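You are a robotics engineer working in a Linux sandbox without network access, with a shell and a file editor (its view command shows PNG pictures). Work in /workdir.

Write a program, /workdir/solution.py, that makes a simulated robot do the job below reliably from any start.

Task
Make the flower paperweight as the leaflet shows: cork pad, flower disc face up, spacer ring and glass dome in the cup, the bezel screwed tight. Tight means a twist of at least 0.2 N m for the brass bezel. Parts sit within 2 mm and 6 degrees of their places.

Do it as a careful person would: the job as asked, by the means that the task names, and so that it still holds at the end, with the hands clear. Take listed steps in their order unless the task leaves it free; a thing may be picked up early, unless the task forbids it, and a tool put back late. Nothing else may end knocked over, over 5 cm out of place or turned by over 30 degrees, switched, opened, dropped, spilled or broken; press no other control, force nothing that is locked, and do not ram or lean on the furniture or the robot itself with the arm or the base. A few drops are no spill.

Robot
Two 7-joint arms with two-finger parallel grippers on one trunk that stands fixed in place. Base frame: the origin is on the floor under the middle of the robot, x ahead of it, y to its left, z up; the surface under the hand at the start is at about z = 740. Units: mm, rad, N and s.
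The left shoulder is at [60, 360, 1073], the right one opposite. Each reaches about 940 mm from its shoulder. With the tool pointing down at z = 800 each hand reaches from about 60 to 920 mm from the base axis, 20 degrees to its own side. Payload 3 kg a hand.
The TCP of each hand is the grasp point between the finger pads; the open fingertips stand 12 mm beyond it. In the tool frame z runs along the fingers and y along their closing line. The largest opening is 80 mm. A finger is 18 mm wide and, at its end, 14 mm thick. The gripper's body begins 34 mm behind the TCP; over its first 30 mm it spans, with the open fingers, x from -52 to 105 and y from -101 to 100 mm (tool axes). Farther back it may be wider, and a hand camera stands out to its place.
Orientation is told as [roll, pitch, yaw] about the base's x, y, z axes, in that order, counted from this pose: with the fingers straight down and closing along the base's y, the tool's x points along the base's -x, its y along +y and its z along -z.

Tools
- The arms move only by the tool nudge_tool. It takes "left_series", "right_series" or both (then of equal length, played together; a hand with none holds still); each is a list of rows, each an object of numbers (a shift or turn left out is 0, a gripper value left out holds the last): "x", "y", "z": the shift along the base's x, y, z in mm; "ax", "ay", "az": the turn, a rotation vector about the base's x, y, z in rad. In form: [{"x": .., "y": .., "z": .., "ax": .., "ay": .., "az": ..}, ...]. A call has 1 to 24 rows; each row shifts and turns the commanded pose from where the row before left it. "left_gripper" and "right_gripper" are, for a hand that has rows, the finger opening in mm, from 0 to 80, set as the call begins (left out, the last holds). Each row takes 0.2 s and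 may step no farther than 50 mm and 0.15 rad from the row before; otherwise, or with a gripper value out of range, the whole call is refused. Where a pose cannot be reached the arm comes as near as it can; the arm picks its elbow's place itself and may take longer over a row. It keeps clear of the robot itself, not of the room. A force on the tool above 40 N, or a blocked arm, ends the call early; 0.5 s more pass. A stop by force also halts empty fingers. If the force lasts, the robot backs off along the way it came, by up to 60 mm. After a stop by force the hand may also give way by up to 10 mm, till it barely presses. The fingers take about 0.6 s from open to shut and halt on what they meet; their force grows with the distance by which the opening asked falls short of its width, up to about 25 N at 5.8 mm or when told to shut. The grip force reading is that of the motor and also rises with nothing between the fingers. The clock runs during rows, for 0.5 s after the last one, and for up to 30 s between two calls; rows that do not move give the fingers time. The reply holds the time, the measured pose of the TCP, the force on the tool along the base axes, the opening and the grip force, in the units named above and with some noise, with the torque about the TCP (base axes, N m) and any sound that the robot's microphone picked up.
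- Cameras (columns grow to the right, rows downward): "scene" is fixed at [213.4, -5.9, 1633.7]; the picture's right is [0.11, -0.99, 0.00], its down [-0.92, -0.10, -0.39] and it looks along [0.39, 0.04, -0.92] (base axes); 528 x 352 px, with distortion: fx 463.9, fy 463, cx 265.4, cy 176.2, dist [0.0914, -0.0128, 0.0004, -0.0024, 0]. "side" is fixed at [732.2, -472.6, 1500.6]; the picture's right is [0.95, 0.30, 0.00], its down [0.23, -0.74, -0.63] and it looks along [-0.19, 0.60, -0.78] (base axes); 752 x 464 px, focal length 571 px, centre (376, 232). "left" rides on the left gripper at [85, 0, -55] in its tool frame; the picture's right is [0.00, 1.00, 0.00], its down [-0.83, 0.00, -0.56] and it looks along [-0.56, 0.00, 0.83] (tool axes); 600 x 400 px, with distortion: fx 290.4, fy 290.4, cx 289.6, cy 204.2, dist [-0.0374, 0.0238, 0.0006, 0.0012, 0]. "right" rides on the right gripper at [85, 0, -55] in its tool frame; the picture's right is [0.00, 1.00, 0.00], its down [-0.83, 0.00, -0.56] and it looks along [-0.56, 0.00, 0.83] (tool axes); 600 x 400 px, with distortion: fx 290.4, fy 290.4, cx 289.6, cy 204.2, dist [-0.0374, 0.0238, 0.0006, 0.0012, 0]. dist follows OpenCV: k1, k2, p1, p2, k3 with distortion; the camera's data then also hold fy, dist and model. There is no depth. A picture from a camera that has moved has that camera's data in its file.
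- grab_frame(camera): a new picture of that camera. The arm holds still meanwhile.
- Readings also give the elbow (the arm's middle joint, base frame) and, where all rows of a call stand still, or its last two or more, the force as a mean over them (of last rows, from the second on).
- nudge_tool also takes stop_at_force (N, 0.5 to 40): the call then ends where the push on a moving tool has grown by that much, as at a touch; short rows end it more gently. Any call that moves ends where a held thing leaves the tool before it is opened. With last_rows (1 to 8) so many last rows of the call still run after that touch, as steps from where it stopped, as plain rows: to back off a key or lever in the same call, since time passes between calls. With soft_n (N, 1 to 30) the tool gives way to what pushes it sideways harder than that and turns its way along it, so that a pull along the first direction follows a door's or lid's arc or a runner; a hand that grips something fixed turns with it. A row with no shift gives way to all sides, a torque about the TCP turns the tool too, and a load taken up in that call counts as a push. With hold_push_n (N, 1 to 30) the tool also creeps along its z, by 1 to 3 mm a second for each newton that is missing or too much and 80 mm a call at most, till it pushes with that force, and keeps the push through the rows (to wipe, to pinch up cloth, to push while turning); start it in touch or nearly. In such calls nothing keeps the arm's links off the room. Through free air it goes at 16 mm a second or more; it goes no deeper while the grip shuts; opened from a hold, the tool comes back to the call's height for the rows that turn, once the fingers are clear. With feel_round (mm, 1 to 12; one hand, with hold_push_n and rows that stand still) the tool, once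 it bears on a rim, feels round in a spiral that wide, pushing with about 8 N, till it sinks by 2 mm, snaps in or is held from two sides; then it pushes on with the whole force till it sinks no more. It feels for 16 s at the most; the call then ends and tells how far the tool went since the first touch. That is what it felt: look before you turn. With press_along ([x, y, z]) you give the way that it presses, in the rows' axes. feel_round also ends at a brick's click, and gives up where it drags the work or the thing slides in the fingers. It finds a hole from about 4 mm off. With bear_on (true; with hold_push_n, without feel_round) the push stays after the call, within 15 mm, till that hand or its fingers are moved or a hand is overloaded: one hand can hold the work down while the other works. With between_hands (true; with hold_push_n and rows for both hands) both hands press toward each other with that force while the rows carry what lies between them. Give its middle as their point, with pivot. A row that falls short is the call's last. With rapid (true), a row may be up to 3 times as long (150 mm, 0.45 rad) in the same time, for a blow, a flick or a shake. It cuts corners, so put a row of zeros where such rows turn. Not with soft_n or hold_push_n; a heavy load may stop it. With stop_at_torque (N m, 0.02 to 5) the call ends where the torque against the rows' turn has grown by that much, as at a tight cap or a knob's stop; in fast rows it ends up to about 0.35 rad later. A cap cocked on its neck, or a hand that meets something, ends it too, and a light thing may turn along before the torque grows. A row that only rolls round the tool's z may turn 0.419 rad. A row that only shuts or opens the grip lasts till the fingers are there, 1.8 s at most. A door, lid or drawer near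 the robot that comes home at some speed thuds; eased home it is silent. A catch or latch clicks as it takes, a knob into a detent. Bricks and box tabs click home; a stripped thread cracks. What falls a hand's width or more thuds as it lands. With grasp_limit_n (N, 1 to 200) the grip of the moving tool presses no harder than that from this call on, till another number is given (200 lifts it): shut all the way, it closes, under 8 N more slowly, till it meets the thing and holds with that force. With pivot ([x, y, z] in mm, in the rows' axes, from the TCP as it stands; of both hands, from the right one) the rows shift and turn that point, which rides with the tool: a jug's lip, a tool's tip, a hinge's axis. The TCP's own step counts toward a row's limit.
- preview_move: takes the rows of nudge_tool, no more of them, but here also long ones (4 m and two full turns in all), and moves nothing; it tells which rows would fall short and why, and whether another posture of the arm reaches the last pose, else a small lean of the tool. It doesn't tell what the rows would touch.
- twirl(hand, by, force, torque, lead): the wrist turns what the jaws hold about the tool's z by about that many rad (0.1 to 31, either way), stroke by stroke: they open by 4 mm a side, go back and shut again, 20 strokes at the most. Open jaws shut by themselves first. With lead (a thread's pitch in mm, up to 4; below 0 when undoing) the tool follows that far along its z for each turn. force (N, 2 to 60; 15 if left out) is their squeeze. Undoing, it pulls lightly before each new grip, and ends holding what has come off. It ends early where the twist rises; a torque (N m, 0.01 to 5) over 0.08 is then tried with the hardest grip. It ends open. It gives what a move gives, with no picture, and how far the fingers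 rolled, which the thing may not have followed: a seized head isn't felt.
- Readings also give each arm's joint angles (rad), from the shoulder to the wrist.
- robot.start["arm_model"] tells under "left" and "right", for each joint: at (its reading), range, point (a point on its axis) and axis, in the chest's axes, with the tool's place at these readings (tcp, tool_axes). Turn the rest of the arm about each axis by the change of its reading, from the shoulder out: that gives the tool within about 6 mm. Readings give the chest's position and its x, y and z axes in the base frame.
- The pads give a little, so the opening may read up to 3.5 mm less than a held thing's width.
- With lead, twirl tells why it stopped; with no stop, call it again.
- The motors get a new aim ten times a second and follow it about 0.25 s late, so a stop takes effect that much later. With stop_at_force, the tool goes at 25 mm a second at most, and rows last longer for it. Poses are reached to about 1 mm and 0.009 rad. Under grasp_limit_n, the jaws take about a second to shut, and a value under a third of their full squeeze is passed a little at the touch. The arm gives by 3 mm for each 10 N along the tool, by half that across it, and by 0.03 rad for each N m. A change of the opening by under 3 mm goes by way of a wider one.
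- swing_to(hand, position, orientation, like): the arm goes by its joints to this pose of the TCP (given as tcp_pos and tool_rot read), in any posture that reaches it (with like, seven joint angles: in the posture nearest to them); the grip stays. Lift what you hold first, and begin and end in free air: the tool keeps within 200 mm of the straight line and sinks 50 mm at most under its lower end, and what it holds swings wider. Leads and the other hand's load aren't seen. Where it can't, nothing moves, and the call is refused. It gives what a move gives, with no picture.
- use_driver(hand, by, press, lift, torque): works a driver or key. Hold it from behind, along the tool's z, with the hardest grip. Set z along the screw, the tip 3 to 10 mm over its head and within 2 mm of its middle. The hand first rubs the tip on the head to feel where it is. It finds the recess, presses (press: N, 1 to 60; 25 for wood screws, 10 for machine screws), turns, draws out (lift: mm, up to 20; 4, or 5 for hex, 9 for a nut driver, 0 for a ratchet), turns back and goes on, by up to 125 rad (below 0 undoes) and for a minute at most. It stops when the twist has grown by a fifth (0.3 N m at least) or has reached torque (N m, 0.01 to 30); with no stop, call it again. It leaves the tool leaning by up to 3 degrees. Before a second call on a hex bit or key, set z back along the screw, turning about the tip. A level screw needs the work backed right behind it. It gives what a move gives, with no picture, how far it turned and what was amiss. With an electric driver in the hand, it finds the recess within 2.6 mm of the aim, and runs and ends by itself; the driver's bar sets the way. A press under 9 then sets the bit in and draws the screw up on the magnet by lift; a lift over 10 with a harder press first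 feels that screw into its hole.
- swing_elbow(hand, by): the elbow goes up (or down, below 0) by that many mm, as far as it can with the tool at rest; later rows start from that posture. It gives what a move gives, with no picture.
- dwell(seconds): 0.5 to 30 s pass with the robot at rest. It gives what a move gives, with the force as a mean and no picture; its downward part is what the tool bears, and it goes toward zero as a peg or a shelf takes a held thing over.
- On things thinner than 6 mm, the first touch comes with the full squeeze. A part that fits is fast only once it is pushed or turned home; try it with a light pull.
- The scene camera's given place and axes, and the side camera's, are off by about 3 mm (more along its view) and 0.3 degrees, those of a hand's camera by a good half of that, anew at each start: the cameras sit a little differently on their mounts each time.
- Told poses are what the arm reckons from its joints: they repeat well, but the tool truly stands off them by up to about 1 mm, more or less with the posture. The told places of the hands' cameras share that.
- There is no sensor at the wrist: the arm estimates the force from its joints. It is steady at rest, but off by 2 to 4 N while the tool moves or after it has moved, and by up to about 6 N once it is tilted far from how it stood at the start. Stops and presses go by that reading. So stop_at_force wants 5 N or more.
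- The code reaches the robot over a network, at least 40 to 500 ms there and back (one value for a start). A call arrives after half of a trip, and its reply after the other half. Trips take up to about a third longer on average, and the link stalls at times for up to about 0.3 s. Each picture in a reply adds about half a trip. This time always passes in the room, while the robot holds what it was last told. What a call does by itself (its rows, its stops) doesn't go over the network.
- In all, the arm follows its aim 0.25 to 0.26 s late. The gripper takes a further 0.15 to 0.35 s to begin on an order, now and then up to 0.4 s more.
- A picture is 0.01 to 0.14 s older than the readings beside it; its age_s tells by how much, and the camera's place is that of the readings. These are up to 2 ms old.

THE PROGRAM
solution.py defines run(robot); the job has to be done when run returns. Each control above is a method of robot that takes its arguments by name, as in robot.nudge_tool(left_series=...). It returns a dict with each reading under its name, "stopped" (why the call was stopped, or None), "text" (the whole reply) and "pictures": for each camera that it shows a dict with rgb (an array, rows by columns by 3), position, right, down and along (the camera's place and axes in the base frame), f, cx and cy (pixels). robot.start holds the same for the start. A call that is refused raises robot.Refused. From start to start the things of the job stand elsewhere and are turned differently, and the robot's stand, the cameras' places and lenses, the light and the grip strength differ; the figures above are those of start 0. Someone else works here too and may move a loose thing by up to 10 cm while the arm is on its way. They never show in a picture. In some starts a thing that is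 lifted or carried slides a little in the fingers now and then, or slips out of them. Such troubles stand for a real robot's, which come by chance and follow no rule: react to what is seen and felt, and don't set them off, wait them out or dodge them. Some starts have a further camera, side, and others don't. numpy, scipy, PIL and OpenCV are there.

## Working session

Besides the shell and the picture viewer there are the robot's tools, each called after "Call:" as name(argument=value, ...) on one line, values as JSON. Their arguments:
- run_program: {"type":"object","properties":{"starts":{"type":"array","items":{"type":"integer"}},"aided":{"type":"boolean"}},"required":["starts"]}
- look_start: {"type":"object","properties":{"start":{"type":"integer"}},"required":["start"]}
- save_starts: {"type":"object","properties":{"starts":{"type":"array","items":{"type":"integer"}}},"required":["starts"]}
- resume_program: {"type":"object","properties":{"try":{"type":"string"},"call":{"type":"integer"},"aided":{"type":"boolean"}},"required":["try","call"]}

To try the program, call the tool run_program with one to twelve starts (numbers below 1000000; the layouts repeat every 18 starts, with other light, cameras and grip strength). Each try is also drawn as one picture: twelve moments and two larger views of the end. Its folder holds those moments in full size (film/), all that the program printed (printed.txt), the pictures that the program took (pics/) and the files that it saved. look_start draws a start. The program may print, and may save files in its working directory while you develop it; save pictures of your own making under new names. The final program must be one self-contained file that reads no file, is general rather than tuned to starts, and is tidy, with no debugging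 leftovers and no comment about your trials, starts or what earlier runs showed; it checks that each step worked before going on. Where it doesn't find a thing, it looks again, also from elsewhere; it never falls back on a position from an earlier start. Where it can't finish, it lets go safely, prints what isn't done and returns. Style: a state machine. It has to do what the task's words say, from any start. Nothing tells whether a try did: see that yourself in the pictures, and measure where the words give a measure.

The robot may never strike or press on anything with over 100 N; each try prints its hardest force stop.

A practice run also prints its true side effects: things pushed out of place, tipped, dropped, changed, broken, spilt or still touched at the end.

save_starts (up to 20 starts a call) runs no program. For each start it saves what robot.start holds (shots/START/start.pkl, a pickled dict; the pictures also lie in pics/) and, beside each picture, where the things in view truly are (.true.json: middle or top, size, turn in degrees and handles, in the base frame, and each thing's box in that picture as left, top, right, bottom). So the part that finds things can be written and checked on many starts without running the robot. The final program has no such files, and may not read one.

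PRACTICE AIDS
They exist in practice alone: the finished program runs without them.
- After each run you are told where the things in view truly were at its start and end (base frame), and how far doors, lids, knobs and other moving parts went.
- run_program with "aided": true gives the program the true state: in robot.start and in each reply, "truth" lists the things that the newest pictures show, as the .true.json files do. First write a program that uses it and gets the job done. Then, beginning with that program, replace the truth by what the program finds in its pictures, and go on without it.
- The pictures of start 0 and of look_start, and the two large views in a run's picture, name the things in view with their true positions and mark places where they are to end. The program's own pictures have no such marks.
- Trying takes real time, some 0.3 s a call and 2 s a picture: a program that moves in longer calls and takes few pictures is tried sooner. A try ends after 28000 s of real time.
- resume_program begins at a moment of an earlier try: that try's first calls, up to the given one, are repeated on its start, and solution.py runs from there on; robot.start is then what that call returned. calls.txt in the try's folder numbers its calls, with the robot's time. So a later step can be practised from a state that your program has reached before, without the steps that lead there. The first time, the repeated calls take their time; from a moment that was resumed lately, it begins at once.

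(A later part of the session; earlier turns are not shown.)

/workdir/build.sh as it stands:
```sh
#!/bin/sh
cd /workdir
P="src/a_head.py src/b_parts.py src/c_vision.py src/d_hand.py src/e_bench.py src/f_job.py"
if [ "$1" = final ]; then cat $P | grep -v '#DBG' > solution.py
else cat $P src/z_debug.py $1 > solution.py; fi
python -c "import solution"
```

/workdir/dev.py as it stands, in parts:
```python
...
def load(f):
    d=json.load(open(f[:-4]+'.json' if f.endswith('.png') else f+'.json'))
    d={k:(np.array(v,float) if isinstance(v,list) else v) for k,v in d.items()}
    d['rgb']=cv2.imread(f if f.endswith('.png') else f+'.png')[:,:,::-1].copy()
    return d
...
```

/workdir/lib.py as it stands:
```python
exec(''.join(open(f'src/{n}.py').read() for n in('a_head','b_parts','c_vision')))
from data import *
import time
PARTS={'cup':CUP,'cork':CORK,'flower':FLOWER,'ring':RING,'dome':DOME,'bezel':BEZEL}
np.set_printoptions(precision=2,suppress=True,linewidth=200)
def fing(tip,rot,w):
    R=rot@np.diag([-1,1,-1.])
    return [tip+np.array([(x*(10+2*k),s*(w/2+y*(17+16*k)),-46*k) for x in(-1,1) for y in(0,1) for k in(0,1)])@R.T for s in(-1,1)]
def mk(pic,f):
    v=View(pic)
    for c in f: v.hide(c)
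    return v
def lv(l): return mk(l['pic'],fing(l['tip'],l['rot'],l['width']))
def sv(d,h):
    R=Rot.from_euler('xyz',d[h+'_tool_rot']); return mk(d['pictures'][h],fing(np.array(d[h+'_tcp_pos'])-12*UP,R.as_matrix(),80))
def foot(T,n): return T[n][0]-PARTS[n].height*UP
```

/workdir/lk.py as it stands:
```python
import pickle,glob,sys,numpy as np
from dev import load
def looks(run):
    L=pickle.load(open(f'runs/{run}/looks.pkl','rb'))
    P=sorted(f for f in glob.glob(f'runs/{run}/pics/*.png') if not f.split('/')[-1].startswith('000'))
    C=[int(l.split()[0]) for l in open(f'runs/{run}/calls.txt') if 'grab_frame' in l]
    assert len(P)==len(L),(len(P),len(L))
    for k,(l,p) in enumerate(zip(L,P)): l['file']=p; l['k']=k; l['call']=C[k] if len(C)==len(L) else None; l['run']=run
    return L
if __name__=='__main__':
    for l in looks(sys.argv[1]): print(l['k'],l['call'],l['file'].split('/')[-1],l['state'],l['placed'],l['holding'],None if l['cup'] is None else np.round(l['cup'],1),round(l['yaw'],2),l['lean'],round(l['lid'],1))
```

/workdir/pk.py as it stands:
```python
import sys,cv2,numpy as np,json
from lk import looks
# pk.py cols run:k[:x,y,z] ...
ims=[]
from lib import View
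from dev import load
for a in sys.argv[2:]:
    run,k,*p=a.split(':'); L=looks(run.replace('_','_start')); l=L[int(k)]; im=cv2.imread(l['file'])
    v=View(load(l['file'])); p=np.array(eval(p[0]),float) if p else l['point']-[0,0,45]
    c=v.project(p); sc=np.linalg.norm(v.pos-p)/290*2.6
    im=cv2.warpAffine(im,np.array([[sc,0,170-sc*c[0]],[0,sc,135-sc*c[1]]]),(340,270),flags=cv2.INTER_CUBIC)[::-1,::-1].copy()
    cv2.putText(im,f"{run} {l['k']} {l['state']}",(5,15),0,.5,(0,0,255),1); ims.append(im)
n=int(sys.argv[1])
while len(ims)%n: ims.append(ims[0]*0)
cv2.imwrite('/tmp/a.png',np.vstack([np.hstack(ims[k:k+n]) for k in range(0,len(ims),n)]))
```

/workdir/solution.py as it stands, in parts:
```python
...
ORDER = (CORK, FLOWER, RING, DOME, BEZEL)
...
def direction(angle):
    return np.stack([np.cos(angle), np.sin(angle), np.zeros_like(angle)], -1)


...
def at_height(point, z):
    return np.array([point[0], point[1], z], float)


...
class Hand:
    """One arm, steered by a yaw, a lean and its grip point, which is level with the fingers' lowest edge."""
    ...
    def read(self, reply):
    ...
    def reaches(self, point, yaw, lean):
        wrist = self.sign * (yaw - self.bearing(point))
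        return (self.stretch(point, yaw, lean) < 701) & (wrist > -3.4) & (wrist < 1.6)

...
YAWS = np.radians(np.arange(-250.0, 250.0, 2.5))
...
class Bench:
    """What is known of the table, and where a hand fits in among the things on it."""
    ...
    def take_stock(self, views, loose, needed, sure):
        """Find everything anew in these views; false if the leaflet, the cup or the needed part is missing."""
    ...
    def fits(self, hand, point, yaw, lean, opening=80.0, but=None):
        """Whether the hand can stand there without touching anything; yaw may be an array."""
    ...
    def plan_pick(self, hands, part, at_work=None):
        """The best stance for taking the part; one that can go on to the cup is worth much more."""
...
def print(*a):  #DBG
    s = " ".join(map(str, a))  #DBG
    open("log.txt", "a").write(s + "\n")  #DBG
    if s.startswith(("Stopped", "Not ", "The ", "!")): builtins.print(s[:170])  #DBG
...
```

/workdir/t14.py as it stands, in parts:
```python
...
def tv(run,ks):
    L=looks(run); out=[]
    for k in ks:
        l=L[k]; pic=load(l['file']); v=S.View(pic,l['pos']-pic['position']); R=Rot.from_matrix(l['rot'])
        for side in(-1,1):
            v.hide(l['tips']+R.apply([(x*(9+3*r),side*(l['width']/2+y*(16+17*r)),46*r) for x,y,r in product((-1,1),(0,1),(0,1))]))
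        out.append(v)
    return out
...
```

Call:
run_program(starts=[0,1,2,3,5,6,7,9,10,11,12,16], aided=true)

```text
start 0: the program ran to its end; ended at 469 s after 275 calls; force stops 0; side effects: none; picture: runs/029_start0/film.png
truly, at the start (base frame, mm): marble base middle [630.0, -59.0, 757.0], turned -133.0 degrees; cork pad middle [607.0, 180.0, 754.0], turned -107.0 degrees; flower disc middle [535.0, 202.0, 753.0], turned -107.0 degrees; spacer ring middle [679.0, 157.0, 753.0], turned -107.0 degrees; glass dome middle [672.0, -184.0, 755.0], turned -8.0 degrees; brass bezel middle [529.0, -207.0, 746.0], turned -144.0 degrees; letter t block middle [630.0, -320.0, 752.0], turned -93.0 degrees; letter n block middle [560.0, -385.0, 752.0], turned -92.0 degrees; disc rest middle [607.0, 180.0, 746.0], turned -107.0 degrees; letter h block middle [635.0, -385.0, 752.0], turned -86.0 degrees; fern block middle [706.0, -355.0, 752.0], turned -88.0 degrees; leaflet middle [844.0, 10.0, 873.0], turned -90.0 degrees; type chase middle [650.0, -530.0, 747.0], turned -90.0 degrees
truly, at the end (base frame, mm): marble base middle [630.0, -59.0, 757.0], turned -133.0 degrees; cork pad middle [647.0, -42.0, 765.0], turned -107.0 degrees; flower disc middle [646.0, -42.0, 769.0], turned -134.0 degrees; spacer ring middle [648.0, -42.0, 772.0], turned -108.0 degrees; glass dome middle [648.0, -42.0, 788.0], turned -1.0 degrees; brass bezel middle [647.0, -42.0, 778.0], turned -143.0 degrees; letter n block middle [560.0, -385.0, 752.0], turned -92.0 degrees; letter h block middle [635.0, -385.0, 752.0], turned -86.0 degrees; type chase middle [650.0, -530.0, 747.0], turned -90.0 degrees; letter t block middle [630.0, -320.0, 752.0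], turned -93.0 degrees; fern block middle [706.0, -355.0, 752.0], turned -88.0 degrees; disc rest middle [607.0, 180.0, 746.0], turned -107.0 degrees; daisy block middle [706.0, -695.0, 752.0], turned -88.0 degrees; leaflet middle [847.0, -530.0, 873.0], turned -90.0 degrees
! drop cork pad row 2 of 7 at 161
Stopped in PLACE: dropped
! drop flower disc row 5 of 8 at 102
Stopped in PLACE: dropped
! drop spacer ring row 6 of 6 at 1
Stopped in PLACE: dropped
! drop glass dome row 1 of 5 at 116
Stopped in PLACE: dropped
Stopped in PICK: the glass dome is not in the fingers
! drop brass bezel row 6 of 6 at 0
Stopped in PLACE: dropped
The paperweight is assembled; its bezel is down on its seat and withstands a twist of 0.28 N m.
! time 468.7

start 1: the program ran to its end; ended at 313 s after 150 calls; force stops 0; side effects: none; picture: runs/029_start1/film.png
truly, at the start (base frame, mm): marble base middle [686.0, -65.0, 757.0], turned 175.0 degrees; cork pad middle [660.0, 58.0, 754.0], turned -111.0 degrees; flower disc middle [590.0, 85.0, 753.0], turned -111.0 degrees; spacer ring middle [730.0, 32.0, 753.0], turned -111.0 degrees; glass dome middle [564.0, -88.0, 755.0], turned 74.0 degrees; brass bezel middle [605.0, -230.0, 746.0], turned 56.0 degrees; letter t block middle [680.0, -370.0, 752.0], turned -93.0 degrees; letter n block middle [610.0, -435.0, 752.0], turned -92.0 degrees; disc rest middle [660.0, 58.0, 746.0], turned -111.0 degrees; letter h block middle [685.0, -435.0, 752.0], turned -86.0 degrees; fern block middle [756.0, -405.0, 752.0], turned -88.0 degrees
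truly, at the end (base frame, mm): marble base middle [686.0, -65.0, 757.0], turned 175.0 degrees; cork pad middle [710.0, -67.0, 765.0], turned -111.0 degrees; flower disc middle [710.0, -67.0, 769.0], turned 174.0 degrees; spacer ring middle [720.0, -13.0, 741.0], turned -111.0 degrees; glass dome middle [564.0, -88.0, 755.0], turned 74.0 degrees; brass bezel middle [605.0, -230.0, 746.0], turned 56.0 degrees; letter n block middle [610.0, -435.0, 752.0], turned -92.0 degrees; letter h block middle [685.0, -435.0, 752.0], turned -86.0 degrees; letter t block middle [680.0, -370.0, 752.0], turned -93.0 degrees; type chase middle [700.0, -580.0, 747.0], turned -90.0 degrees; fern block middle [756.0, -405.0, 752.0], turned -88.0 degrees
! drop cork pad row 4 of 4 at 1
Stopped in PLACE: dropped
! drop flower disc row 2 of 11 at 157
Stopped in PLACE: dropped
! drop spacer ring row 1 of 3 at 69
Stopped in PLACE: dropped
Not finished, as no hand can get at the spacer ring: the spacer ring is not in place, the glass dome is not in place, the brass bezel is not in place, the bezel is not ti
! time 312.5

start 2: the program ran to its end; ended at 516 s after 289 calls; force stops 0; side effects: none; picture: runs/029_start2/film.png
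truly, at the start (base frame, mm): marble base middle [592.0, 38.0, 757.0], turned 11.0 degrees; cork pad middle [600.0, 159.0, 754.0], turned -85.0 degrees; flower disc middle [525.0, 152.0, 753.0], turned -85.0 degrees; spacer ring middle [675.0, 166.0, 753.0], turned -85.0 degrees; glass dome middle [684.0, -122.0, 755.0], turned -74.0 degrees; brass bezel middle [582.0, -97.0, 746.0], turned 55.0 degrees; disc rest middle [600.0, 159.0, 746.0], turned -85.0 degrees; letter t block middle [630.0, -370.0, 752.0], turned -93.0 degrees; letter n block middle [560.0, -435.0, 752.0], turned -92.0 degrees; letter h block middle [635.0, -435.0, 752.0], turned -86.0 degrees; leaflet middle [844.0, -40.0, 873.0], turned -90.0 degrees; fern block middle [706.0, -405.0, 752.0], turned -88.0 degrees
truly, at the end (base frame, mm): marble base middle [592.0, 37.0, 757.0], turned 12.0 degrees; cork pad middle [568.0, 33.0, 765.0], turned -83.0 degrees; flower disc middle [569.0, 33.0, 769.0], turned 12.0 degrees; spacer ring middle [569.0, 32.0, 772.0], turned -85.0 degrees; glass dome middle [569.0, 32.0, 788.0], turned -82.0 degrees; brass bezel middle [569.0, 33.0, 778.0], turned 58.0 degrees; letter n block middle [560.0, -435.0, 752.0], turned -92.0 degrees; letter h block middle [635.0, -435.0, 752.0], turned -86.0 degrees; letter t block middle [630.0, -370.0, 752.0], turned -93.0 degrees; type chase middle [650.0, -580.0, 747.0], turned -90.0 degrees; fern block middle [706.0, -405.0, 752.0], turned -88.0 degrees; disc rest middle [600.0, 159.0, 746.0], turned -85.0 degrees; leaflet middle [847.0, -580.0, 873.0], turned -90.0 degrees
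! drop cork pad row 4 of 4 at 2
Stopped in PLACE: dropped
! drop flower disc row 2 of 13 at 108
Stopped in PLACE: dropped
! drop spacer ring row 2 of 5 at 100
Stopped in PLACE: dropped
! drop glass dome row 0 of 6 at 190
Stopped in PLACE: dropped
Stopped in PLACE: stopped in row 3 (right hand): the held thing left the tool; the commanded pose is now the measured one
! drop brass bezel row 4 of 4 at 3
Stopped in PLACE: dropped
The paperweight is assembled; its bezel is down on its seat and withstands a twist of 0.28 N m.
! time 515.5

start 3: the program ran to its end; ended at 543 s after 238 calls; force stops 0; side effects: none; picture: runs/029_start3/film.png
truly, at the start (base frame, mm): marble base middle [673.0, 39.0, 757.0], turned -141.0 degrees; cork pad middle [710.0, 194.0, 754.0], turned -92.0 degrees; flower disc middle [635.0, 197.0, 753.0], turned -92.0 degrees; spacer ring middle [785.0, 192.0, 753.0], turned -92.0 degrees; glass dome middle [665.0, -194.0, 755.0], turned -140.0 degrees; brass bezel middle [643.0, -101.0, 746.0], turned 55.0 degrees; disc rest middle [710.0, 194.0, 746.0], turned -92.0 degrees; letter t block middle [730.0, -270.0, 752.0], turned -93.0 degrees; letter n block middle [660.0, -335.0, 752.0], turned -92.0 degrees; letter h block middle [735.0, -335.0, 752.0], turned -86.0 degrees; fern block middle [806.0, -305.0, 752.0], turned -88.0 degrees; type chase middle [750.0, -480.0, 747.0], turned -90.0 degrees; leaflet middle [948.0, 73.0, 873.0], turned -90.0 degrees
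truly, at the end (base frame, mm): marble base middle [673.0, 39.0, 757.0], turned -141.0 degrees; cork pad middle [691.0, 55.0, 765.0], turned -93.0 degrees; flower disc middle [692.0, 55.0, 769.0], turned -139.0 degrees; spacer ring middle [692.0, 55.0, 772.0], turned -94.0 degrees; glass dome middle [692.0, 55.0, 788.0], turned -142.0 degrees; brass bezel middle [692.0, 55.0, 778.0], turned 58.0 degrees; letter n block middle [660.0, -335.0, 752.0], turned -92.0 degrees; type chase middle [750.0, -480.0, 747.0], turned -90.0 degrees; letter h block middle [735.0, -335.0, 752.0], turned -86.0 degrees; letter t block middle [730.0, -270.0, 752.0], turned -93.0 degrees; disc rest middle [710.0, 194.0, 746.0], turned -92.0 degrees
! drop cork pad row 5 of 5 at 0
Stopped in PLACE: dropped
! drop flower disc row 7 of 7 at 0
Stopped in PLACE: dropped
! drop spacer ring row 5 of 5 at 1
Stopped in PLACE: dropped
! drop glass dome row 7 of 9 at 67
Stopped in PLACE: dropped
! drop brass bezel row 1 of 5 at 129
Stopped in PLACE: dropped
The paperweight is assembled; its bezel is down on its seat and withstands a twist of 0.28 N m.
! time 542.6

start 5: the program ran to its end; ended at 692 s after 361 calls; force stops 0; side effects: none; picture: runs/029_start5/film.png
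truly, at the start (base frame, mm): marble base middle [602.0, 0.0, 757.0], turned 174.0 degrees; cork pad middle [624.0, 156.0, 754.0], turned -120.0 degrees; flower disc middle [559.0, 193.0, 753.0], turned -120.0 degrees; spacer ring middle [690.0, 118.0, 753.0], turned -120.0 degrees; glass dome middle [699.0, -99.0, 755.0], turned 175.0 degrees; brass bezel middle [599.0, -238.0, 746.0], turned 139.0 degrees; letter t block middle [630.0, -320.0, 752.0], turned -93.0 degrees; letter n block middle [560.0, -385.0, 752.0], turned -92.0 degrees; letter h block middle [635.0, -385.0, 752.0], turned -86.0 degrees; fern block middle [706.0, -355.0, 752.0], turned -88.0 degrees; disc rest middle [624.0, 156.0, 746.0], turned -120.0 degrees; type chase middle [650.0, -530.0, 747.0], turned -90.0 degrees; leaflet middle [847.0, -530.0, 873.0], turned -90.0 degrees; leaflet middle [844.0, 10.0, 873.0], turned -90.0 degrees
truly, at the end (base frame, mm): marble base middle [523.0, 5.0, 757.0], turned 174.0 degrees; cork pad middle [546.0, 2.0, 765.0], turned -115.0 degrees; flower disc middle [547.0, 2.0, 769.0], turned 174.0 degrees; spacer ring middle [546.0, 2.0, 772.0], turned 151.0 degrees; glass dome middle [546.0, 2.0, 788.0], turned -9.0 degrees; brass bezel middle [547.0, 3.0, 778.0], turned 132.0 degrees; letter n block middle [560.0, -385.0, 752.0], turned -92.0 degrees; letter h block middle [635.0, -385.0, 752.0], turned -86.0 degrees; type chase middle [650.0, -530.0, 747.0], turned -90.0 degrees; letter t block middle [630.0, -320.0, 752.0], turned -93.0 degrees; fern block middle [706.0, -355.0, 752.0], turned -88.0 degrees; disc rest middle [624.0, 156.0, 746.0], turned -120.0 degrees; daisy block middle [706.0, -695.0, 752.0], turned -88.0 degrees; leaflet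 middle [847.0, -530.0, 873.0], turned -90.0 degrees
! drop cork pad row 2 of 5 at 104
Stopped in PLACE: dropped
! drop flower disc row 9 of 9 at 0
Stopped in PLACE: dropped
! drop spacer ring row 4 of 6 at 63
Stopped in PLACE: dropped
Stopped in SET_ASIDE: stopped in row 3 (left hand): the held thing left the tool; the commanded pose is now the measured one
! drop glass dome row 3 of 6 at 91
Stopped in PLACE: dropped
! drop brass bezel row 5 of 8 at 92
Stopped in PLACE: dropped
The paperweight is assembled; its bezel is down on its seat and withstands a twist of 0.28 N m.
! time 691.7

start 6: the program ran to its end; ended at 783 s after 286 calls; force stops 0; side effects: none; picture: runs/029_start6/film.png
truly, at the start (base frame, mm): marble base middle [640.0, -26.0, 757.0], turned 53.0 degrees; cork pad middle [603.0, 225.0, 754.0], turned -103.0 degrees; flower disc middle [530.0, 243.0, 753.0], turned -103.0 degrees; spacer ring middle [675.0, 208.0, 753.0], turned -103.0 degrees; glass dome middle [527.0, 113.0, 755.0], turned -100.0 degrees; brass bezel middle [514.0, -54.0, 746.0], turned 132.0 degrees; letter t block middle [630.0, -270.0, 752.0], turned -93.0 degrees; fern block middle [706.0, -305.0, 752.0], turned -88.0 degrees; letter h block middle [635.0, -335.0, 752.0], turned -86.0 degrees; letter n block middle [560.0, -335.0, 752.0], turned -92.0 degrees; disc rest middle [603.0, 225.0, 746.0], turned -103.0 degrees; leaflet middle [850.0, 43.0, 873.0], turned -90.0 degrees; type chase middle [650.0, -480.0, 747.0], turned -90.0 degrees; leaflet middle [847.0, -480.0, 873.0], turned -90.0 degrees
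truly, at the end (base frame, mm): marble base middle [641.0, -26.0, 757.0], turned 54.0 degrees; cork pad middle [627.0, -46.0, 765.0], turned -103.0 degrees; flower disc middle [628.0, -46.0, 769.0], turned 54.0 degrees; spacer ring middle [627.0, -46.0, 772.0], turned -112.0 degrees; glass dome middle [628.0, -46.0, 788.0], turned -101.0 degrees; brass bezel middle [608.0, -46.0, 786.0], turned 120.0 degrees; letter n block middle [560.0, -335.0, 752.0], turned -92.0 degrees; type chase middle [650.0, -480.0, 747.0], turned -90.0 degrees; letter h block middle [635.0, -335.0, 752.0], turned -86.0 degrees; letter t block middle [630.0, -270.0, 752.0], turned -93.0 degrees; disc rest middle [603.0, 225.0, 746.0], turned -103.0 degrees; fern block middle [706.0, -305.0, 752.0], turned -88.0 degrees; daisy block middle [706.0, -645.0, 752.0], turned -88.0 degrees; leaflet middle [847.0, -480.0, 873.0], turned -90.0 degrees
! drop cork pad row 8 of 8 at 1
Stopped in PLACE: dropped
! drop flower disc row 18 of 22 at 57
Stopped in PLACE: dropped
Stopped in SET_ASIDE: stopped in row 3 (left hand): the held thing left the tool; the commanded pose is now the measured one
! drop spacer ring row 4 of 8 at 130
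Stopped in PLACE: dropped
! drop glass dome row 5 of 6 at 32
Stopped in PLACE: dropped
! drop brass bezel row 2 of 4 at 57
Stopped in PLACE: dropped
Not finished, as the base, the leaflet or the next part can't be found: the brass bezel is not in place, the bezel is not tight.
! time 782.8

start 7: the program ran to its end; ended at 622 s after 334 calls; force stops 0; side effects: none; picture: runs/029_start7/film.png
truly, at the start (base frame, mm): marble base middle [607.0, 10.0, 757.0], turned 32.0 degrees; cork pad middle [642.0, 161.0, 754.0], turned -89.0 degrees; flower disc middle [567.0, 160.0, 753.0], turned -89.0 degrees; spacer ring middle [717.0, 162.0, 753.0], turned -89.0 degrees; glass dome middle [723.0, -98.0, 755.0], turned 12.0 degrees; brass bezel middle [694.0, -225.0, 746.0], turned 153.0 degrees; letter t block middle [680.0, -320.0, 752.0], turned -93.0 degrees; letter n block middle [610.0, -385.0, 752.0], turned -92.0 degrees; disc rest middle [642.0, 161.0, 746.0], turned -89.0 degrees; letter h block middle [685.0, -385.0, 752.0], turned -86.0 degrees; fern block middle [756.0, -355.0, 752.0], turned -88.0 degrees; leaflet middle [894.0, 10.0, 873.0], turned -90.0 degrees; type chase middle [700.0, -530.0, 747.0], turned -90.0 degrees
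truly, at the end (base frame, mm): marble base middle [608.0, 10.0, 757.0], turned 33.0 degrees; cork pad middle [589.0, -4.0, 765.0], turned -87.0 degrees; flower disc middle [589.0, -4.0, 769.0], turned 31.0 degrees; spacer ring middle [587.0, -3.0, 772.0], turned -77.0 degrees; glass dome middle [588.0, -4.0, 788.0], turned 2.0 degrees; brass bezel middle [588.0, -3.0, 778.0], turned 153.0 degrees; letter n block middle [610.0, -385.0, 752.0], turned -92.0 degrees; letter h block middle [685.0, -385.0, 752.0], turned -86.0 degrees; letter t block middle [680.0, -320.0, 752.0], turned -93.0 degrees; type chase middle [700.0, -530.0, 747.0], turned -90.0 degrees; fern block middle [756.0, -355.0, 752.0], turned -88.0 degrees; disc rest middle [641.0, 172.0, 746.0], turned -90.0 degrees
! drop cork pad row 0 of 5 at 173
Stopped in PLACE: dropped
Stopped in PICK: the cork pad is not in the fingers
! drop flower disc row 15 of 17 at 22
Stopped in PLACE: dropped
! drop spacer ring row 0 of 7 at 214
Stopped in PLACE: dropped
! drop glass dome row 4 of 5 at 32
Stopped in PLACE: dropped
! drop brass bezel row 6 of 7 at 36
Stopped in PLACE: dropped
The paperweight is assembled; its bezel is down on its seat and withstands a twist of 0.28 N m.
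! time 621.9

start 9: the program ran to its end; ended at 577 s after 268 calls; force stops 0; side effects: none; picture: runs/029_start9/film.png
truly, at the start (base frame, mm): marble base middle [633.0, 8.0, 757.0], turned -133.0 degrees; cork pad middle [647.0, 174.0, 754.0], turned -88.0 degrees; flower disc middle [572.0, 171.0, 753.0], turned -88.0 degrees; spacer ring middle [722.0, 176.0, 753.0], turned -88.0 degrees; glass dome middle [748.0, -139.0, 755.0], turned -77.0 degrees; brass bezel middle [579.0, -184.0, 746.0], turned -72.0 degrees; disc rest middle [647.0, 174.0, 746.0], turned -88.0 degrees; letter t block middle [680.0, -320.0, 752.0], turned -93.0 degrees; letter n block middle [610.0, -385.0, 752.0], turned -92.0 degrees; letter h block middle [685.0, -385.0, 752.0], turned -86.0 degrees; fern block middle [756.0, -355.0, 752.0], turned -88.0 degrees
truly, at the end (base frame, mm): marble base middle [634.0, 8.0, 757.0], turned -134.0 degrees; cork pad middle [651.0, 26.0, 765.0], turned -88.0 degrees; flower disc middle [651.0, 26.0, 769.0], turned -132.0 degrees; spacer ring middle [650.0, 27.0, 772.0], turned -95.0 degrees; glass dome middle [650.0, 26.0, 788.0], turned -78.0 degrees; brass bezel middle [650.0, 26.0, 778.0], turned -72.0 degrees; letter n block middle [610.0, -385.0, 752.0], turned -92.0 degrees; letter h block middle [685.0, -385.0, 752.0], turned -86.0 degrees; letter t block middle [680.0, -320.0, 752.0], turned -93.0 degrees; type chase middle [700.0, -530.0, 747.0], turned -90.0 degrees; fern block middle [756.0, -355.0, 752.0], turned -88.0 degrees; disc rest middle [647.0, 174.0, 746.0], turned -88.0 degrees
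! drop cork pad row 0 of 5 at 149
Stopped in PLACE: dropped
! drop flower disc row 0 of 7 at 166
Stopped in PLACE: dropped
! drop spacer ring row 2 of 5 at 102
Stopped in PLACE: dropped
! drop glass dome row 6 of 6 at 2
Stopped in PLACE: dropped
! drop brass bezel row 6 of 7 at 31
Stopped in PLACE: dropped
The paperweight is assembled; its bezel is down on its seat and withstands a twist of 0.28 N m.
! time 577.0

start 10: the program ran to its end; ended at 600 s after 289 calls; force stops 0; side effects: none; picture: runs/029_start10/film.png
truly, at the start (base frame, mm): marble base middle [773.0, -24.0, 757.0], turned -93.0 degrees; cork pad middle [705.0, 193.0, 754.0], turned -74.0 degrees; flower disc middle [633.0, 172.0, 753.0], turned -74.0 degrees; spacer ring middle [777.0, 214.0, 753.0], turned -74.0 degrees; glass dome middle [629.0, 48.0, 755.0], turned -71.0 degrees; brass bezel middle [745.0, -141.0, 746.0], turned 66.0 degrees; disc rest middle [705.0, 193.0, 746.0], turned -74.0 degrees; letter n block middle [660.0, -385.0, 752.0], turned -92.0 degrees; letter t block middle [730.0, -320.0, 752.0], turned -93.0 degrees; letter h block middle [735.0, -385.0, 752.0], turned -86.0 degrees; fern block middle [806.0, -355.0, 752.0], turned -88.0 degrees
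truly, at the end (base frame, mm): marble base middle [773.0, -25.0, 757.0], turned -93.0 degrees; flower disc middle [775.0, -1.0, 769.0], turned -91.0 degrees; spacer ring middle [774.0, -1.0, 772.0], turned -106.0 degrees; glass dome middle [774.0, 0.0, 788.0], turned -90.0 degrees; brass bezel middle [774.0, -1.0, 778.0], turned 64.0 degrees; letter n block middle [660.0, -385.0, 752.0], turned -92.0 degrees; letter h block middle [735.0, -385.0, 752.0], turned -86.0 degrees; letter t block middle [730.0, -320.0, 752.0], turned -93.0 degrees; type chase middle [750.0, -530.0, 747.0], turned -90.0 degrees; disc rest middle [707.0, 193.0, 746.0], turned -74.0 degrees; fern block middle [806.0, -355.0, 752.0], turned -88.0 degrees
! drop cork pad row 0 of 6 at 208
Stopped in PLACE: dropped
! drop flower disc row 5 of 7 at 65
Stopped in PLACE: dropped
Stopped in PLACE: stopped in row 2 (left hand): the held thing left the tool; the commanded pose is now the measured one
! drop spacer ring row 5 of 7 at 62
Stopped in PLACE: dropped
! drop glass dome row 0 of 5 at 154
Stopped in PLACE: dropped
Stopped in PLACE: stopped in row 4 (left hand): the held thing left the tool; the commanded pose is now the measured one
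! drop brass bezel row 4 of 5 at 29
Stopped in PLACE: dropped
The paperweight is assembled; its bezel is down on its seat and withstands a twist of 0.28 N m.
! time 599.9

start 11: the program ran to its end; ended at 933 s after 396 calls; force stops 0; side effects: none; picture: runs/029_start11/film.png
truly, at the start (base frame, mm): marble base middle [718.0, -118.0, 757.0], turned -144.0 degrees; cork pad middle [712.0, 200.0, 754.0], turned -76.0 degrees; flower disc middle [639.0, 182.0, 753.0], turned -76.0 degrees; spacer ring middle [785.0, 218.0, 753.0], turned -76.0 degrees; glass dome middle [729.0, 13.0, 755.0], turned -114.0 degrees; brass bezel middle [629.0, 77.0, 746.0], turned 137.0 degrees; letter n block middle [660.0, -335.0, 752.0], turned -92.0 degrees; letter t block middle [730.0, -270.0, 752.0], turned -93.0 degrees; letter h block middle [735.0, -335.0, 752.0], turned -86.0 degrees; disc rest middle [712.0, 200.0, 746.0], turned -76.0 degrees; fern block middle [806.0, -305.0, 752.0], turned -88.0 degrees; type chase middle [750.0, -480.0, 747.0], turned -90.0 degrees
truly, at the end (base frame, mm): marble base middle [716.0, -116.0, 757.0], turned -143.0 degrees; cork pad middle [735.0, -101.0, 765.0], turned -110.0 degrees; flower disc middle [736.0, -102.0, 769.0], turned -143.0 degrees; spacer ring middle [736.0, -102.0, 772.0], turned -117.0 degrees; glass dome middle [735.0, -100.0, 789.0], turned -115.0 degrees; brass bezel middle [629.0, 76.0, 746.0], turned 137.0 degrees; letter n block middle [660.0, -335.0, 752.0], turned -92.0 degrees; type chase middle [750.0, -480.0, 747.0], turned -90.0 degrees; letter h block middle [735.0, -335.0, 752.0], turned -86.0 degrees; letter t block middle [730.0, -270.0, 752.0], turned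 -93.0 degrees; disc rest middle [712.0, 200.0, 746.0], turned -76.0 degrees
! drop cork pad row 5 of 9 at 137
Stopped in PLACE: dropped
! drop flower disc row 2 of 10 at 244
Stopped in PLACE: dropped
! drop spacer ring row 7 of 10 at 100
Stopped in PLACE: dropped
! drop glass dome row 3 of 4 at 31
Stopped in PLACE: dropped
Not finished, as the step CHECK keeps failing: the glass dome is not in place, the brass bezel is not in place, the bezel is not tight.
! time 933.2

start 12: the program ran to its end; ended at 138 s after 66 calls; force stops 0; side effects: none; picture: runs/029_start12/film.png
truly, at the start (base frame, mm): marble base middle [579.0, -271.0, 757.0], turned -7.0 degrees; cork pad middle [621.0, 63.0, 754.0], turned -69.0 degrees; flower disc middle [550.0, 37.0, 753.0], turned -69.0 degrees; spacer ring middle [691.0, 89.0, 753.0], turned -69.0 degrees; glass dome middle [607.0, -68.0, 755.0], turned 48.0 degrees; brass bezel middle [513.0, -143.0, 746.0], turned -126.0 degrees; disc rest middle [621.0, 63.0, 746.0], turned -69.0 degrees; letter n block middle [560.0, -435.0, 752.0], turned -92.0 degrees; letter h block middle [635.0, -435.0, 752.0], turned -86.0 degrees; letter t block middle [630.0, -370.0, 752.0], turned -93.0 degrees; fern block middle [706.0, -405.0, 752.0], turned -88.0 degrees; leaflet middle [844.0, -40.0, 873.0], turned -90.0 degrees; type chase middle [650.0, -580.0, 747.0], turned -90.0 degrees; leaflet middle [847.0, -580.0, 873.0], turned -90.0 degrees
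truly, at the end (base frame, mm): marble base middle [579.0, -271.0, 757.0], turned -7.0 degrees; cork pad middle [556.0, -269.0, 765.0], turned -69.0 degrees; flower disc middle [557.0, -236.0, 761.0], turned -11.0 degrees; spacer ring middle [691.0, 89.0, 753.0], turned -69.0 degrees; glass dome middle [607.0, -68.0, 755.0], turned 48.0 degrees; brass bezel middle [513.0, -143.0, 746.0], turned -126.0 degrees; letter n block middle [560.0, -435.0, 752.0], turned -92.0 degrees; letter h block middle [635.0, -435.0, 752.0], turned -86.0 degrees; letter t block middle [630.0, -370.0, 752.0], turned -93.0 degrees; type chase middle [650.0, -580.0, 747.0], turned -90.0 degrees; fern block middle [706.0, -405.0, 752.0], turned -88.0 degrees; leaflet middle [847.0, -580.0, 873.0], turned -90.0 degrees
! drop cork pad row 10 of 10 at 0
Stopped in PLACE: dropped
! drop flower disc row 7 of 9 at 68
Stopped in PLACE: dropped
Not finished, as no hand can get at the flower disc: the flower disc is not in place, the spacer ring is not in place, the glass dome is not in place, the brass bezel is 
! time 137.7

start 16: the program ran to its end; ended at 417 s after 225 calls; force stops 0; side effects: none; picture: runs/029_start16/film.png
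truly, at the start (base frame, mm): marble base middle [747.0, 90.0, 757.0], turned 101.0 degrees; cork pad middle [760.0, 229.0, 754.0], turned -96.0 degrees; flower disc middle [686.0, 236.0, 753.0], turned -96.0 degrees; spacer ring middle [835.0, 221.0, 753.0], turned -96.0 degrees; glass dome middle [840.0, -110.0, 755.0], turned 62.0 degrees; brass bezel middle [693.0, -32.0, 746.0], turned -140.0 degrees; letter n block middle [710.0, -285.0, 752.0], turned -92.0 degrees; letter t block middle [780.0, -220.0, 752.0], turned -93.0 degrees; disc rest middle [760.0, 229.0, 746.0], turned -96.0 degrees; letter h block middle [785.0, -285.0, 752.0], turned -86.0 degrees; fern block middle [856.0, -255.0, 752.0], turned -88.0 degrees
truly, at the end (base frame, mm): marble base middle [747.0, 90.0, 757.0], turned 101.0 degrees; cork pad middle [752.0, 66.0, 765.0], turned -97.0 degrees; flower disc middle [752.0, 66.0, 769.0], turned 99.0 degrees; spacer ring middle [753.0, 66.0, 772.0], turned -103.0 degrees; glass dome middle [752.0, 66.0, 788.0], turned 72.0 degrees; brass bezel middle [752.0, 66.0, 778.0], turned -139.0 degrees; letter n block middle [710.0, -285.0, 752.0], turned -92.0 degrees; type chase middle [800.0, -430.0, 747.0], turned -90.0 degrees; letter h block middle [785.0, -285.0, 752.0], turned -86.0 degrees
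! drop cork pad row 5 of 5 at 1
Stopped in PLACE: dropped
! drop flower disc row 3 of 22 at 158
Stopped in PLACE: dropped
Stopped in PICK: the flower disc is not in the fingers
! drop spacer ring row 5 of 6 at 31
Stopped in PLACE: dropped
! drop glass dome row 1 of 6 at 166
Stopped in PLACE: dropped
! drop brass bezel row 4 of 4 at 1
Stopped in PLACE: dropped
The paperweight is assembled; its bezel is down on its seat and withstands a twist of 0.28 N m.
! time 417.1
```

```bash
cd /workdir && for s in 1 12; do echo "== $s"; tail -22 runs/029_start$s/log.txt | cut -c1-130; done; echo == 11; grep -n "drop glass" -A62 runs/029_start11/log.txt | cut -c1-130;  echo == 6; grep -n "drop brass" -A30 runs/029_start6/log.txt | cut -c1-130
```

```text
== 1
Stopped in PLACE: dropped
RECOVER spacer ring right
   fell at [[711.0, -67.0, 784.0], [724.0, -0.0, 785.0]] 63.0
CHECK spacer ring right
   TRUTH spacer ring [720, -13, 741, 0]
   look 23 right
   see cup 1.0 [710.6 -68.1 775.3] 0.0
   see spacer ring 0.58 [713.4 -67.9 770.5] 0.0
   above seat -inf
   see spacer ring 0.56 [711.2 -68.6 772.7] 0.0
SURVEY spacer ring right
   look 24 right
   look 25 left
   look 26 left
   look 27 right
   cup [710. -68. 775.] 0.103 leaflet 802.0
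   spacer ring [720. -14. 740.] 0.32
   glass dome [564. -90. 740.] 0.278
   brass bezel [ 605. -231.  740.] 0.486
CHOOSE spacer ring right
Not finished, as no hand can get at the spacer ring: the spacer ring is not in place, the glass dome is not in place, the brass be
! time 312.5
== 12
Stopped in PLACE: dropped
RECOVER flower disc right
   fell at [[555.0, -269.0, 784.0], [554.0, -201.0, 784.0]] 62.7
CHECK flower disc right
   TRUTH flower disc [557, -236, 761, 68]
   look 9 right
   see cup 1.0 [ 555.  -269.4  775.4] 0.0
   felt [ 555.31 -269.13  768.06] [ 2.2 -1.5 -1.4]
   above seat -2.54
SURVEY flower disc right
   look 10 right
   look 11 left
   look 12 left
   look 13 right
   cup [ 555. -270.  775.] 0.085 leaflet 750.0
   flower disc [ 557. -239.  758.] 0.326
   spacer ring [690.  88. 752.] 0.239
   glass dome [606. -69. 740.] 0.316
   brass bezel [ 512. -145.  740.] 0.187
CHOOSE flower disc right
Not finished, as no hand can get at the flower disc: the flower disc is not in place, the spacer ring is not in place, the glass d
! time 137.7
== 11
232:! drop glass dome row 3 of 4 at 31
233-Stopped in PLACE: dropped
234-RECOVER glass dome right
235-   fell at [[736.0, -103.0, 787.0]] 57.0
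236-CHECK glass dome right
237-   TRUTH glass dome [736, -97, 790, 13]
238-   look 42 right
239-   felt [ 734.96 -103.4   805.69] [-0.8  0.   2. ]
240-   above seat 3.99
241-   see glass dome 0.46 [736.7 -93.9 772.6] 0.0
242-SWEEP_IN glass dome right
243-   settle 2 [-0.01 -0.09  0.3 ] [-0.002 -0.003 -0.002]
244-   settle 0 [-0.27  0.25 -0.1 ] [ 0.001  0.002 -0.   ]
245-CHECK glass dome right
246-   TRUTH glass dome [734, -102, 789, 4]
247-   look 43 right
248-   felt [ 735.58 -104.05  804.8 ] [-0.2 -1.1  2.1]
249-   above seat 3.1
250-   see glass dome 0.74 [ 731.4 -101.5  777.4] 0.0
251-SWEEP_IN glass dome right
252-   settle 0 [ 0.47  0.12 -0.  ] [0.001 0.001 0.002]
253-   settle 0 [ 0.6   0.41 -0.  ] [-0.002  0.004  0.003]
254-CHECK glass dome right
255-   TRUTH glass dome [734, -101, 789, 4]
256-   look 44 right
257-   felt [ 735.33 -104.11  804.4 ] [ 0.1 -1.8  0.2]
258-   above seat 2.7
259-   see glass dome 0.82 [ 731.9 -100.8  776.5] 0.0
260-SWEEP_IN glass dome right
261-   settle 2 [ 0.18 -0.15 -0.1 ] [-0.002 -0.002 -0.   ]
262-   settle 0 [0.88 0.92 0.1 ] [-0.001  0.006 -0.001]
263-CHECK glass dome right
264-   TRUTH glass dome [735, -101, 789, 4]
265-   look 45 right
266-   felt [ 735.82 -102.82  804.3 ] [-0.2 -2.9  1.1]
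267-   above seat 2.6
268-   see glass dome 0.85 [ 733.2 -100.8  774.9] 0.0
269-SWEEP_IN glass dome right
270-   settle 4 [ 0.44 -0.1  -0.2 ] [0.001 0.003 0.001]
271-   settle 1 [0.04 0.66 0.3 ] [0.002 0.001 0.001]
272-CHECK glass dome right
273-   look 46 right
274-   felt [ 735.59 -102.48  804.1 ] [-0.5 -0.6  0.8]
275-   above seat 2.4
276-   see glass dome 0.83 [733.4 -99.8 775.2] 0.0
277-SWEEP_IN glass dome right
278-   settle 1 [ 0.18  0.56 -0.  ] [-0.003  0.001  0.003]
279-   settle 1 [0.07 0.6  0.1 ] [0.005 0.006 0.002]
280-CHECK glass dome right
281-   TRUTH glass dome [735, -100, 789, 4]
282-   look 47 right
283-   felt [ 734.64 -102.46  804.1 ] [ 0.1 -1.9  1.5]
284-   above seat 2.4
285-   see glass dome 0.84 [732.9 -99.1 775.6] 0.0
286-SWEEP_IN glass dome right
287-   settle 3 [0.36 0.3  0.1 ] [-0.001 -0.004  0.   ]
288-   settle 2 [ 0.11  0.15 -0.1 ] [0.001 0.004 0.005]
289-Not finished, as the step CHECK keeps failing: the glass dome is not in place, the brass bezel is not in place, the bezel is n
290-! time 933.2
== 6
253:! drop brass bezel row 2 of 4 at 57
254-Stopped in PLACE: dropped
255-RECOVER brass bezel left
256-   fell at [[629.0, -47.0, 817.0], [572.0, -52.0, 817.0]] 78.1
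257-CHECK brass bezel left
258-   TRUTH brass bezel [608, -46, 786, 50]
259-   look 45 left
260-   see brass bezel 0.29 [623.5 -48.9 772.2] 0.0
261-   above seat -inf
262-   see brass bezel 0.37 [615.3 -47.3 778. ] 0.0
263-SURVEY brass bezel left
264-   look 46 left
265-   look 47 right
266-   look 48 left
267-   look 49 right
268-   cup [629. -47. 775.] 0.093 leaflet 758.0
269-   brass bezel [602. -26. 740.] 0.011
270-   look 50 left
271-   look 51 right
272-   cup [630. -47. 775.] 0.094 leaflet 760.0
273-   brass bezel [595. -19. 752.] 0.015
274-   look 52 left
275-   look 53 right
276-   cup [630. -47. 775.] 0.076 leaflet 760.0
277-   brass bezel [596. -20. 752.] 0.014
278-Not finished, as the base, the leaflet or the next part can't be found: the brass bezel is not in place, the bezel is not tigh
279-! time 782.8
```

```bash
cd /workdir && ./build.sh && cat > t22.py <<'E'
from t13 import *
import solution as S, pickle
exec(open('t14.py').read().split('C=[')[0].split('import solution as S, builtins')[1])
class Rb: start=pickle.load(open('shots/0/start.pkl','rb'))
H=[S.Hand(Rb,'left'),S.Hand(Rb,'right')]
V=tv('029_start12',[10,11,12,13]); b=S.Bench(); b.placed=[S.CORK]; b.trail=[np.array([555,-269,784.])]
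b.take_stock(V,list(S.ORDER[1:]),S.FLOWER,0.1); p=b.poses[S.FLOWER]; print(p,np.degrees([p.tilt,p.downhill,b.turn]),b.cup)
pt=S.at_height(p.place+6*S.direction(p.downhill),760)
for h in H:
    print(h.side,np.degrees(S.YAWS[b.fits(h,pt,S.YAWS,0.,64.,S.FLOWER)]))
    print(h.side,np.degrees(S.YAWS[h.reaches(pt,S.YAWS,0.)])[[0,-1]] if h.reaches(pt,S.YAWS,0.).any() else None)
E
python t22.py; python pk.py 4 029_12:9:'(557,-236,761)' 029_12:10:'(557,-236,761)' 029_12:11:'(557,-236,761)' 029_12:12:'(557,-236,761)' 029_6:45:'(608,-46,786)' 029_6:46:'(608,-46,786)' 029_6:47:'(608,-46,786)' 029_1:24:'(720,-13,741)'
```

```text
Pose(place=array([ 557.  , -239.  ,  760.26]), normal=array([0.  , 0.92, 0.39]), share=1.0, overturned=False) [67.04 90.   -6.5 ] [ 554.69 -270.16  775.  ]
left [-110.  -107.5 -105.  -102.5 -100.   -97.5  -95.   -92.5  -90.   -87.5  -85.   -82.5  -80.   -77.5]
left [-242.5   40. ]
right [ 70.   72.5  75.   77.5  80.   82.5  85.   87.5  90.   92.5  95.   97.5 100.  102.5]
right [-75.  207.5]
```

View /tmp/a.png

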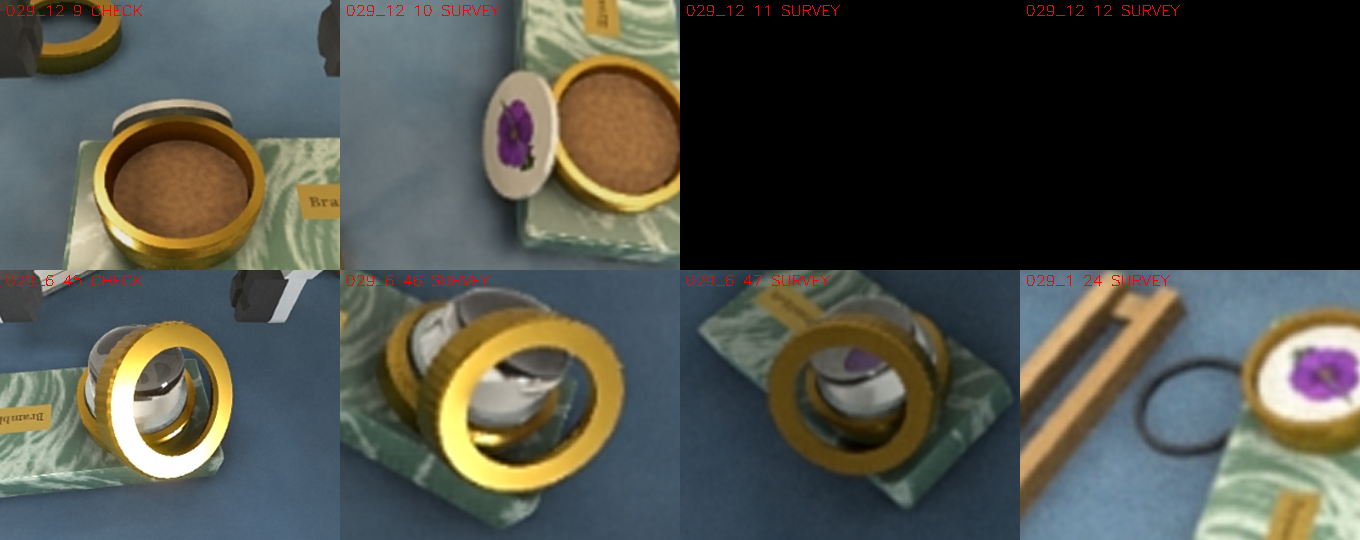

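```bash
cd /workdir && cat > t22.py <<'E'
from t13 import *
import solution as S, pickle
exec(open('t14.py').read().split('C=[')[0].split('import solution as S, builtins')[1])
class Rb: start=pickle.load(open('shots/12/start.pkl','rb'))
H=[S.Hand(Rb,'left'),S.Hand(Rb,'right')]
V=tv('029_start12',[10,11,12,13])
for tr in [(555,-269,784),(555.4,-269.4,784),(554.6,-268.6,784),(555.4,-268.6,784)]:
  b=S.Bench(); b.placed=[S.CORK]; b.trail=[np.array(tr,float)]; b.cup=np.array([555,-269.4,775.4])
  b.take_stock(V,list(S.ORDER[1:]),S.FLOWER,0.1); p=b.poses[S.FLOWER]; print(p,np.degrees([p.tilt,p.downhill,b.turn]),b.cup)
  st=b.plan_pick(H,S.FLOWER,H[1]); print(st and (st.hand.side,st.yaw,st.lean,st.cost))
E
python t22.py
```

```text
Pose(place=array([ 557.  , -239.  ,  760.26]), normal=array([0.  , 0.92, 0.39]), share=1.0, overturned=False) [67.04 90.   -6.5 ] [ 554.69 -270.16  775.4 ]
('left', -1.5707963267948966, 0.0, 2.9181659523130214)
Pose(place=array([ 557.4 , -239.4 ,  757.64]), normal=array([-0.35, -0.72,  0.6 ]), share=0.9895833333333334, overturned=False) [  53.29 -115.71   -6.5 ] [ 554.69 -270.16  775.4 ]
None
Pose(place=array([ 556.6 , -238.6 ,  760.26]), normal=array([0.  , 0.92, 0.39]), share=1.0, overturned=False) [67.04 90.   -6.5 ] [ 554.69 -270.16  775.4 ]
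('left', -1.5707963267948966, 0.0, 2.885933145471978)
Pose(place=array([ 557.4 , -238.6 ,  760.26]), normal=array([0.  , 0.92, 0.39]), share=1.0, overturned=False) [67.04 90.   -6.5 ] [ 554.69 -270.16  775.4 ]
('left', -1.5707963267948966, 0.0, 2.804445173325472)
```

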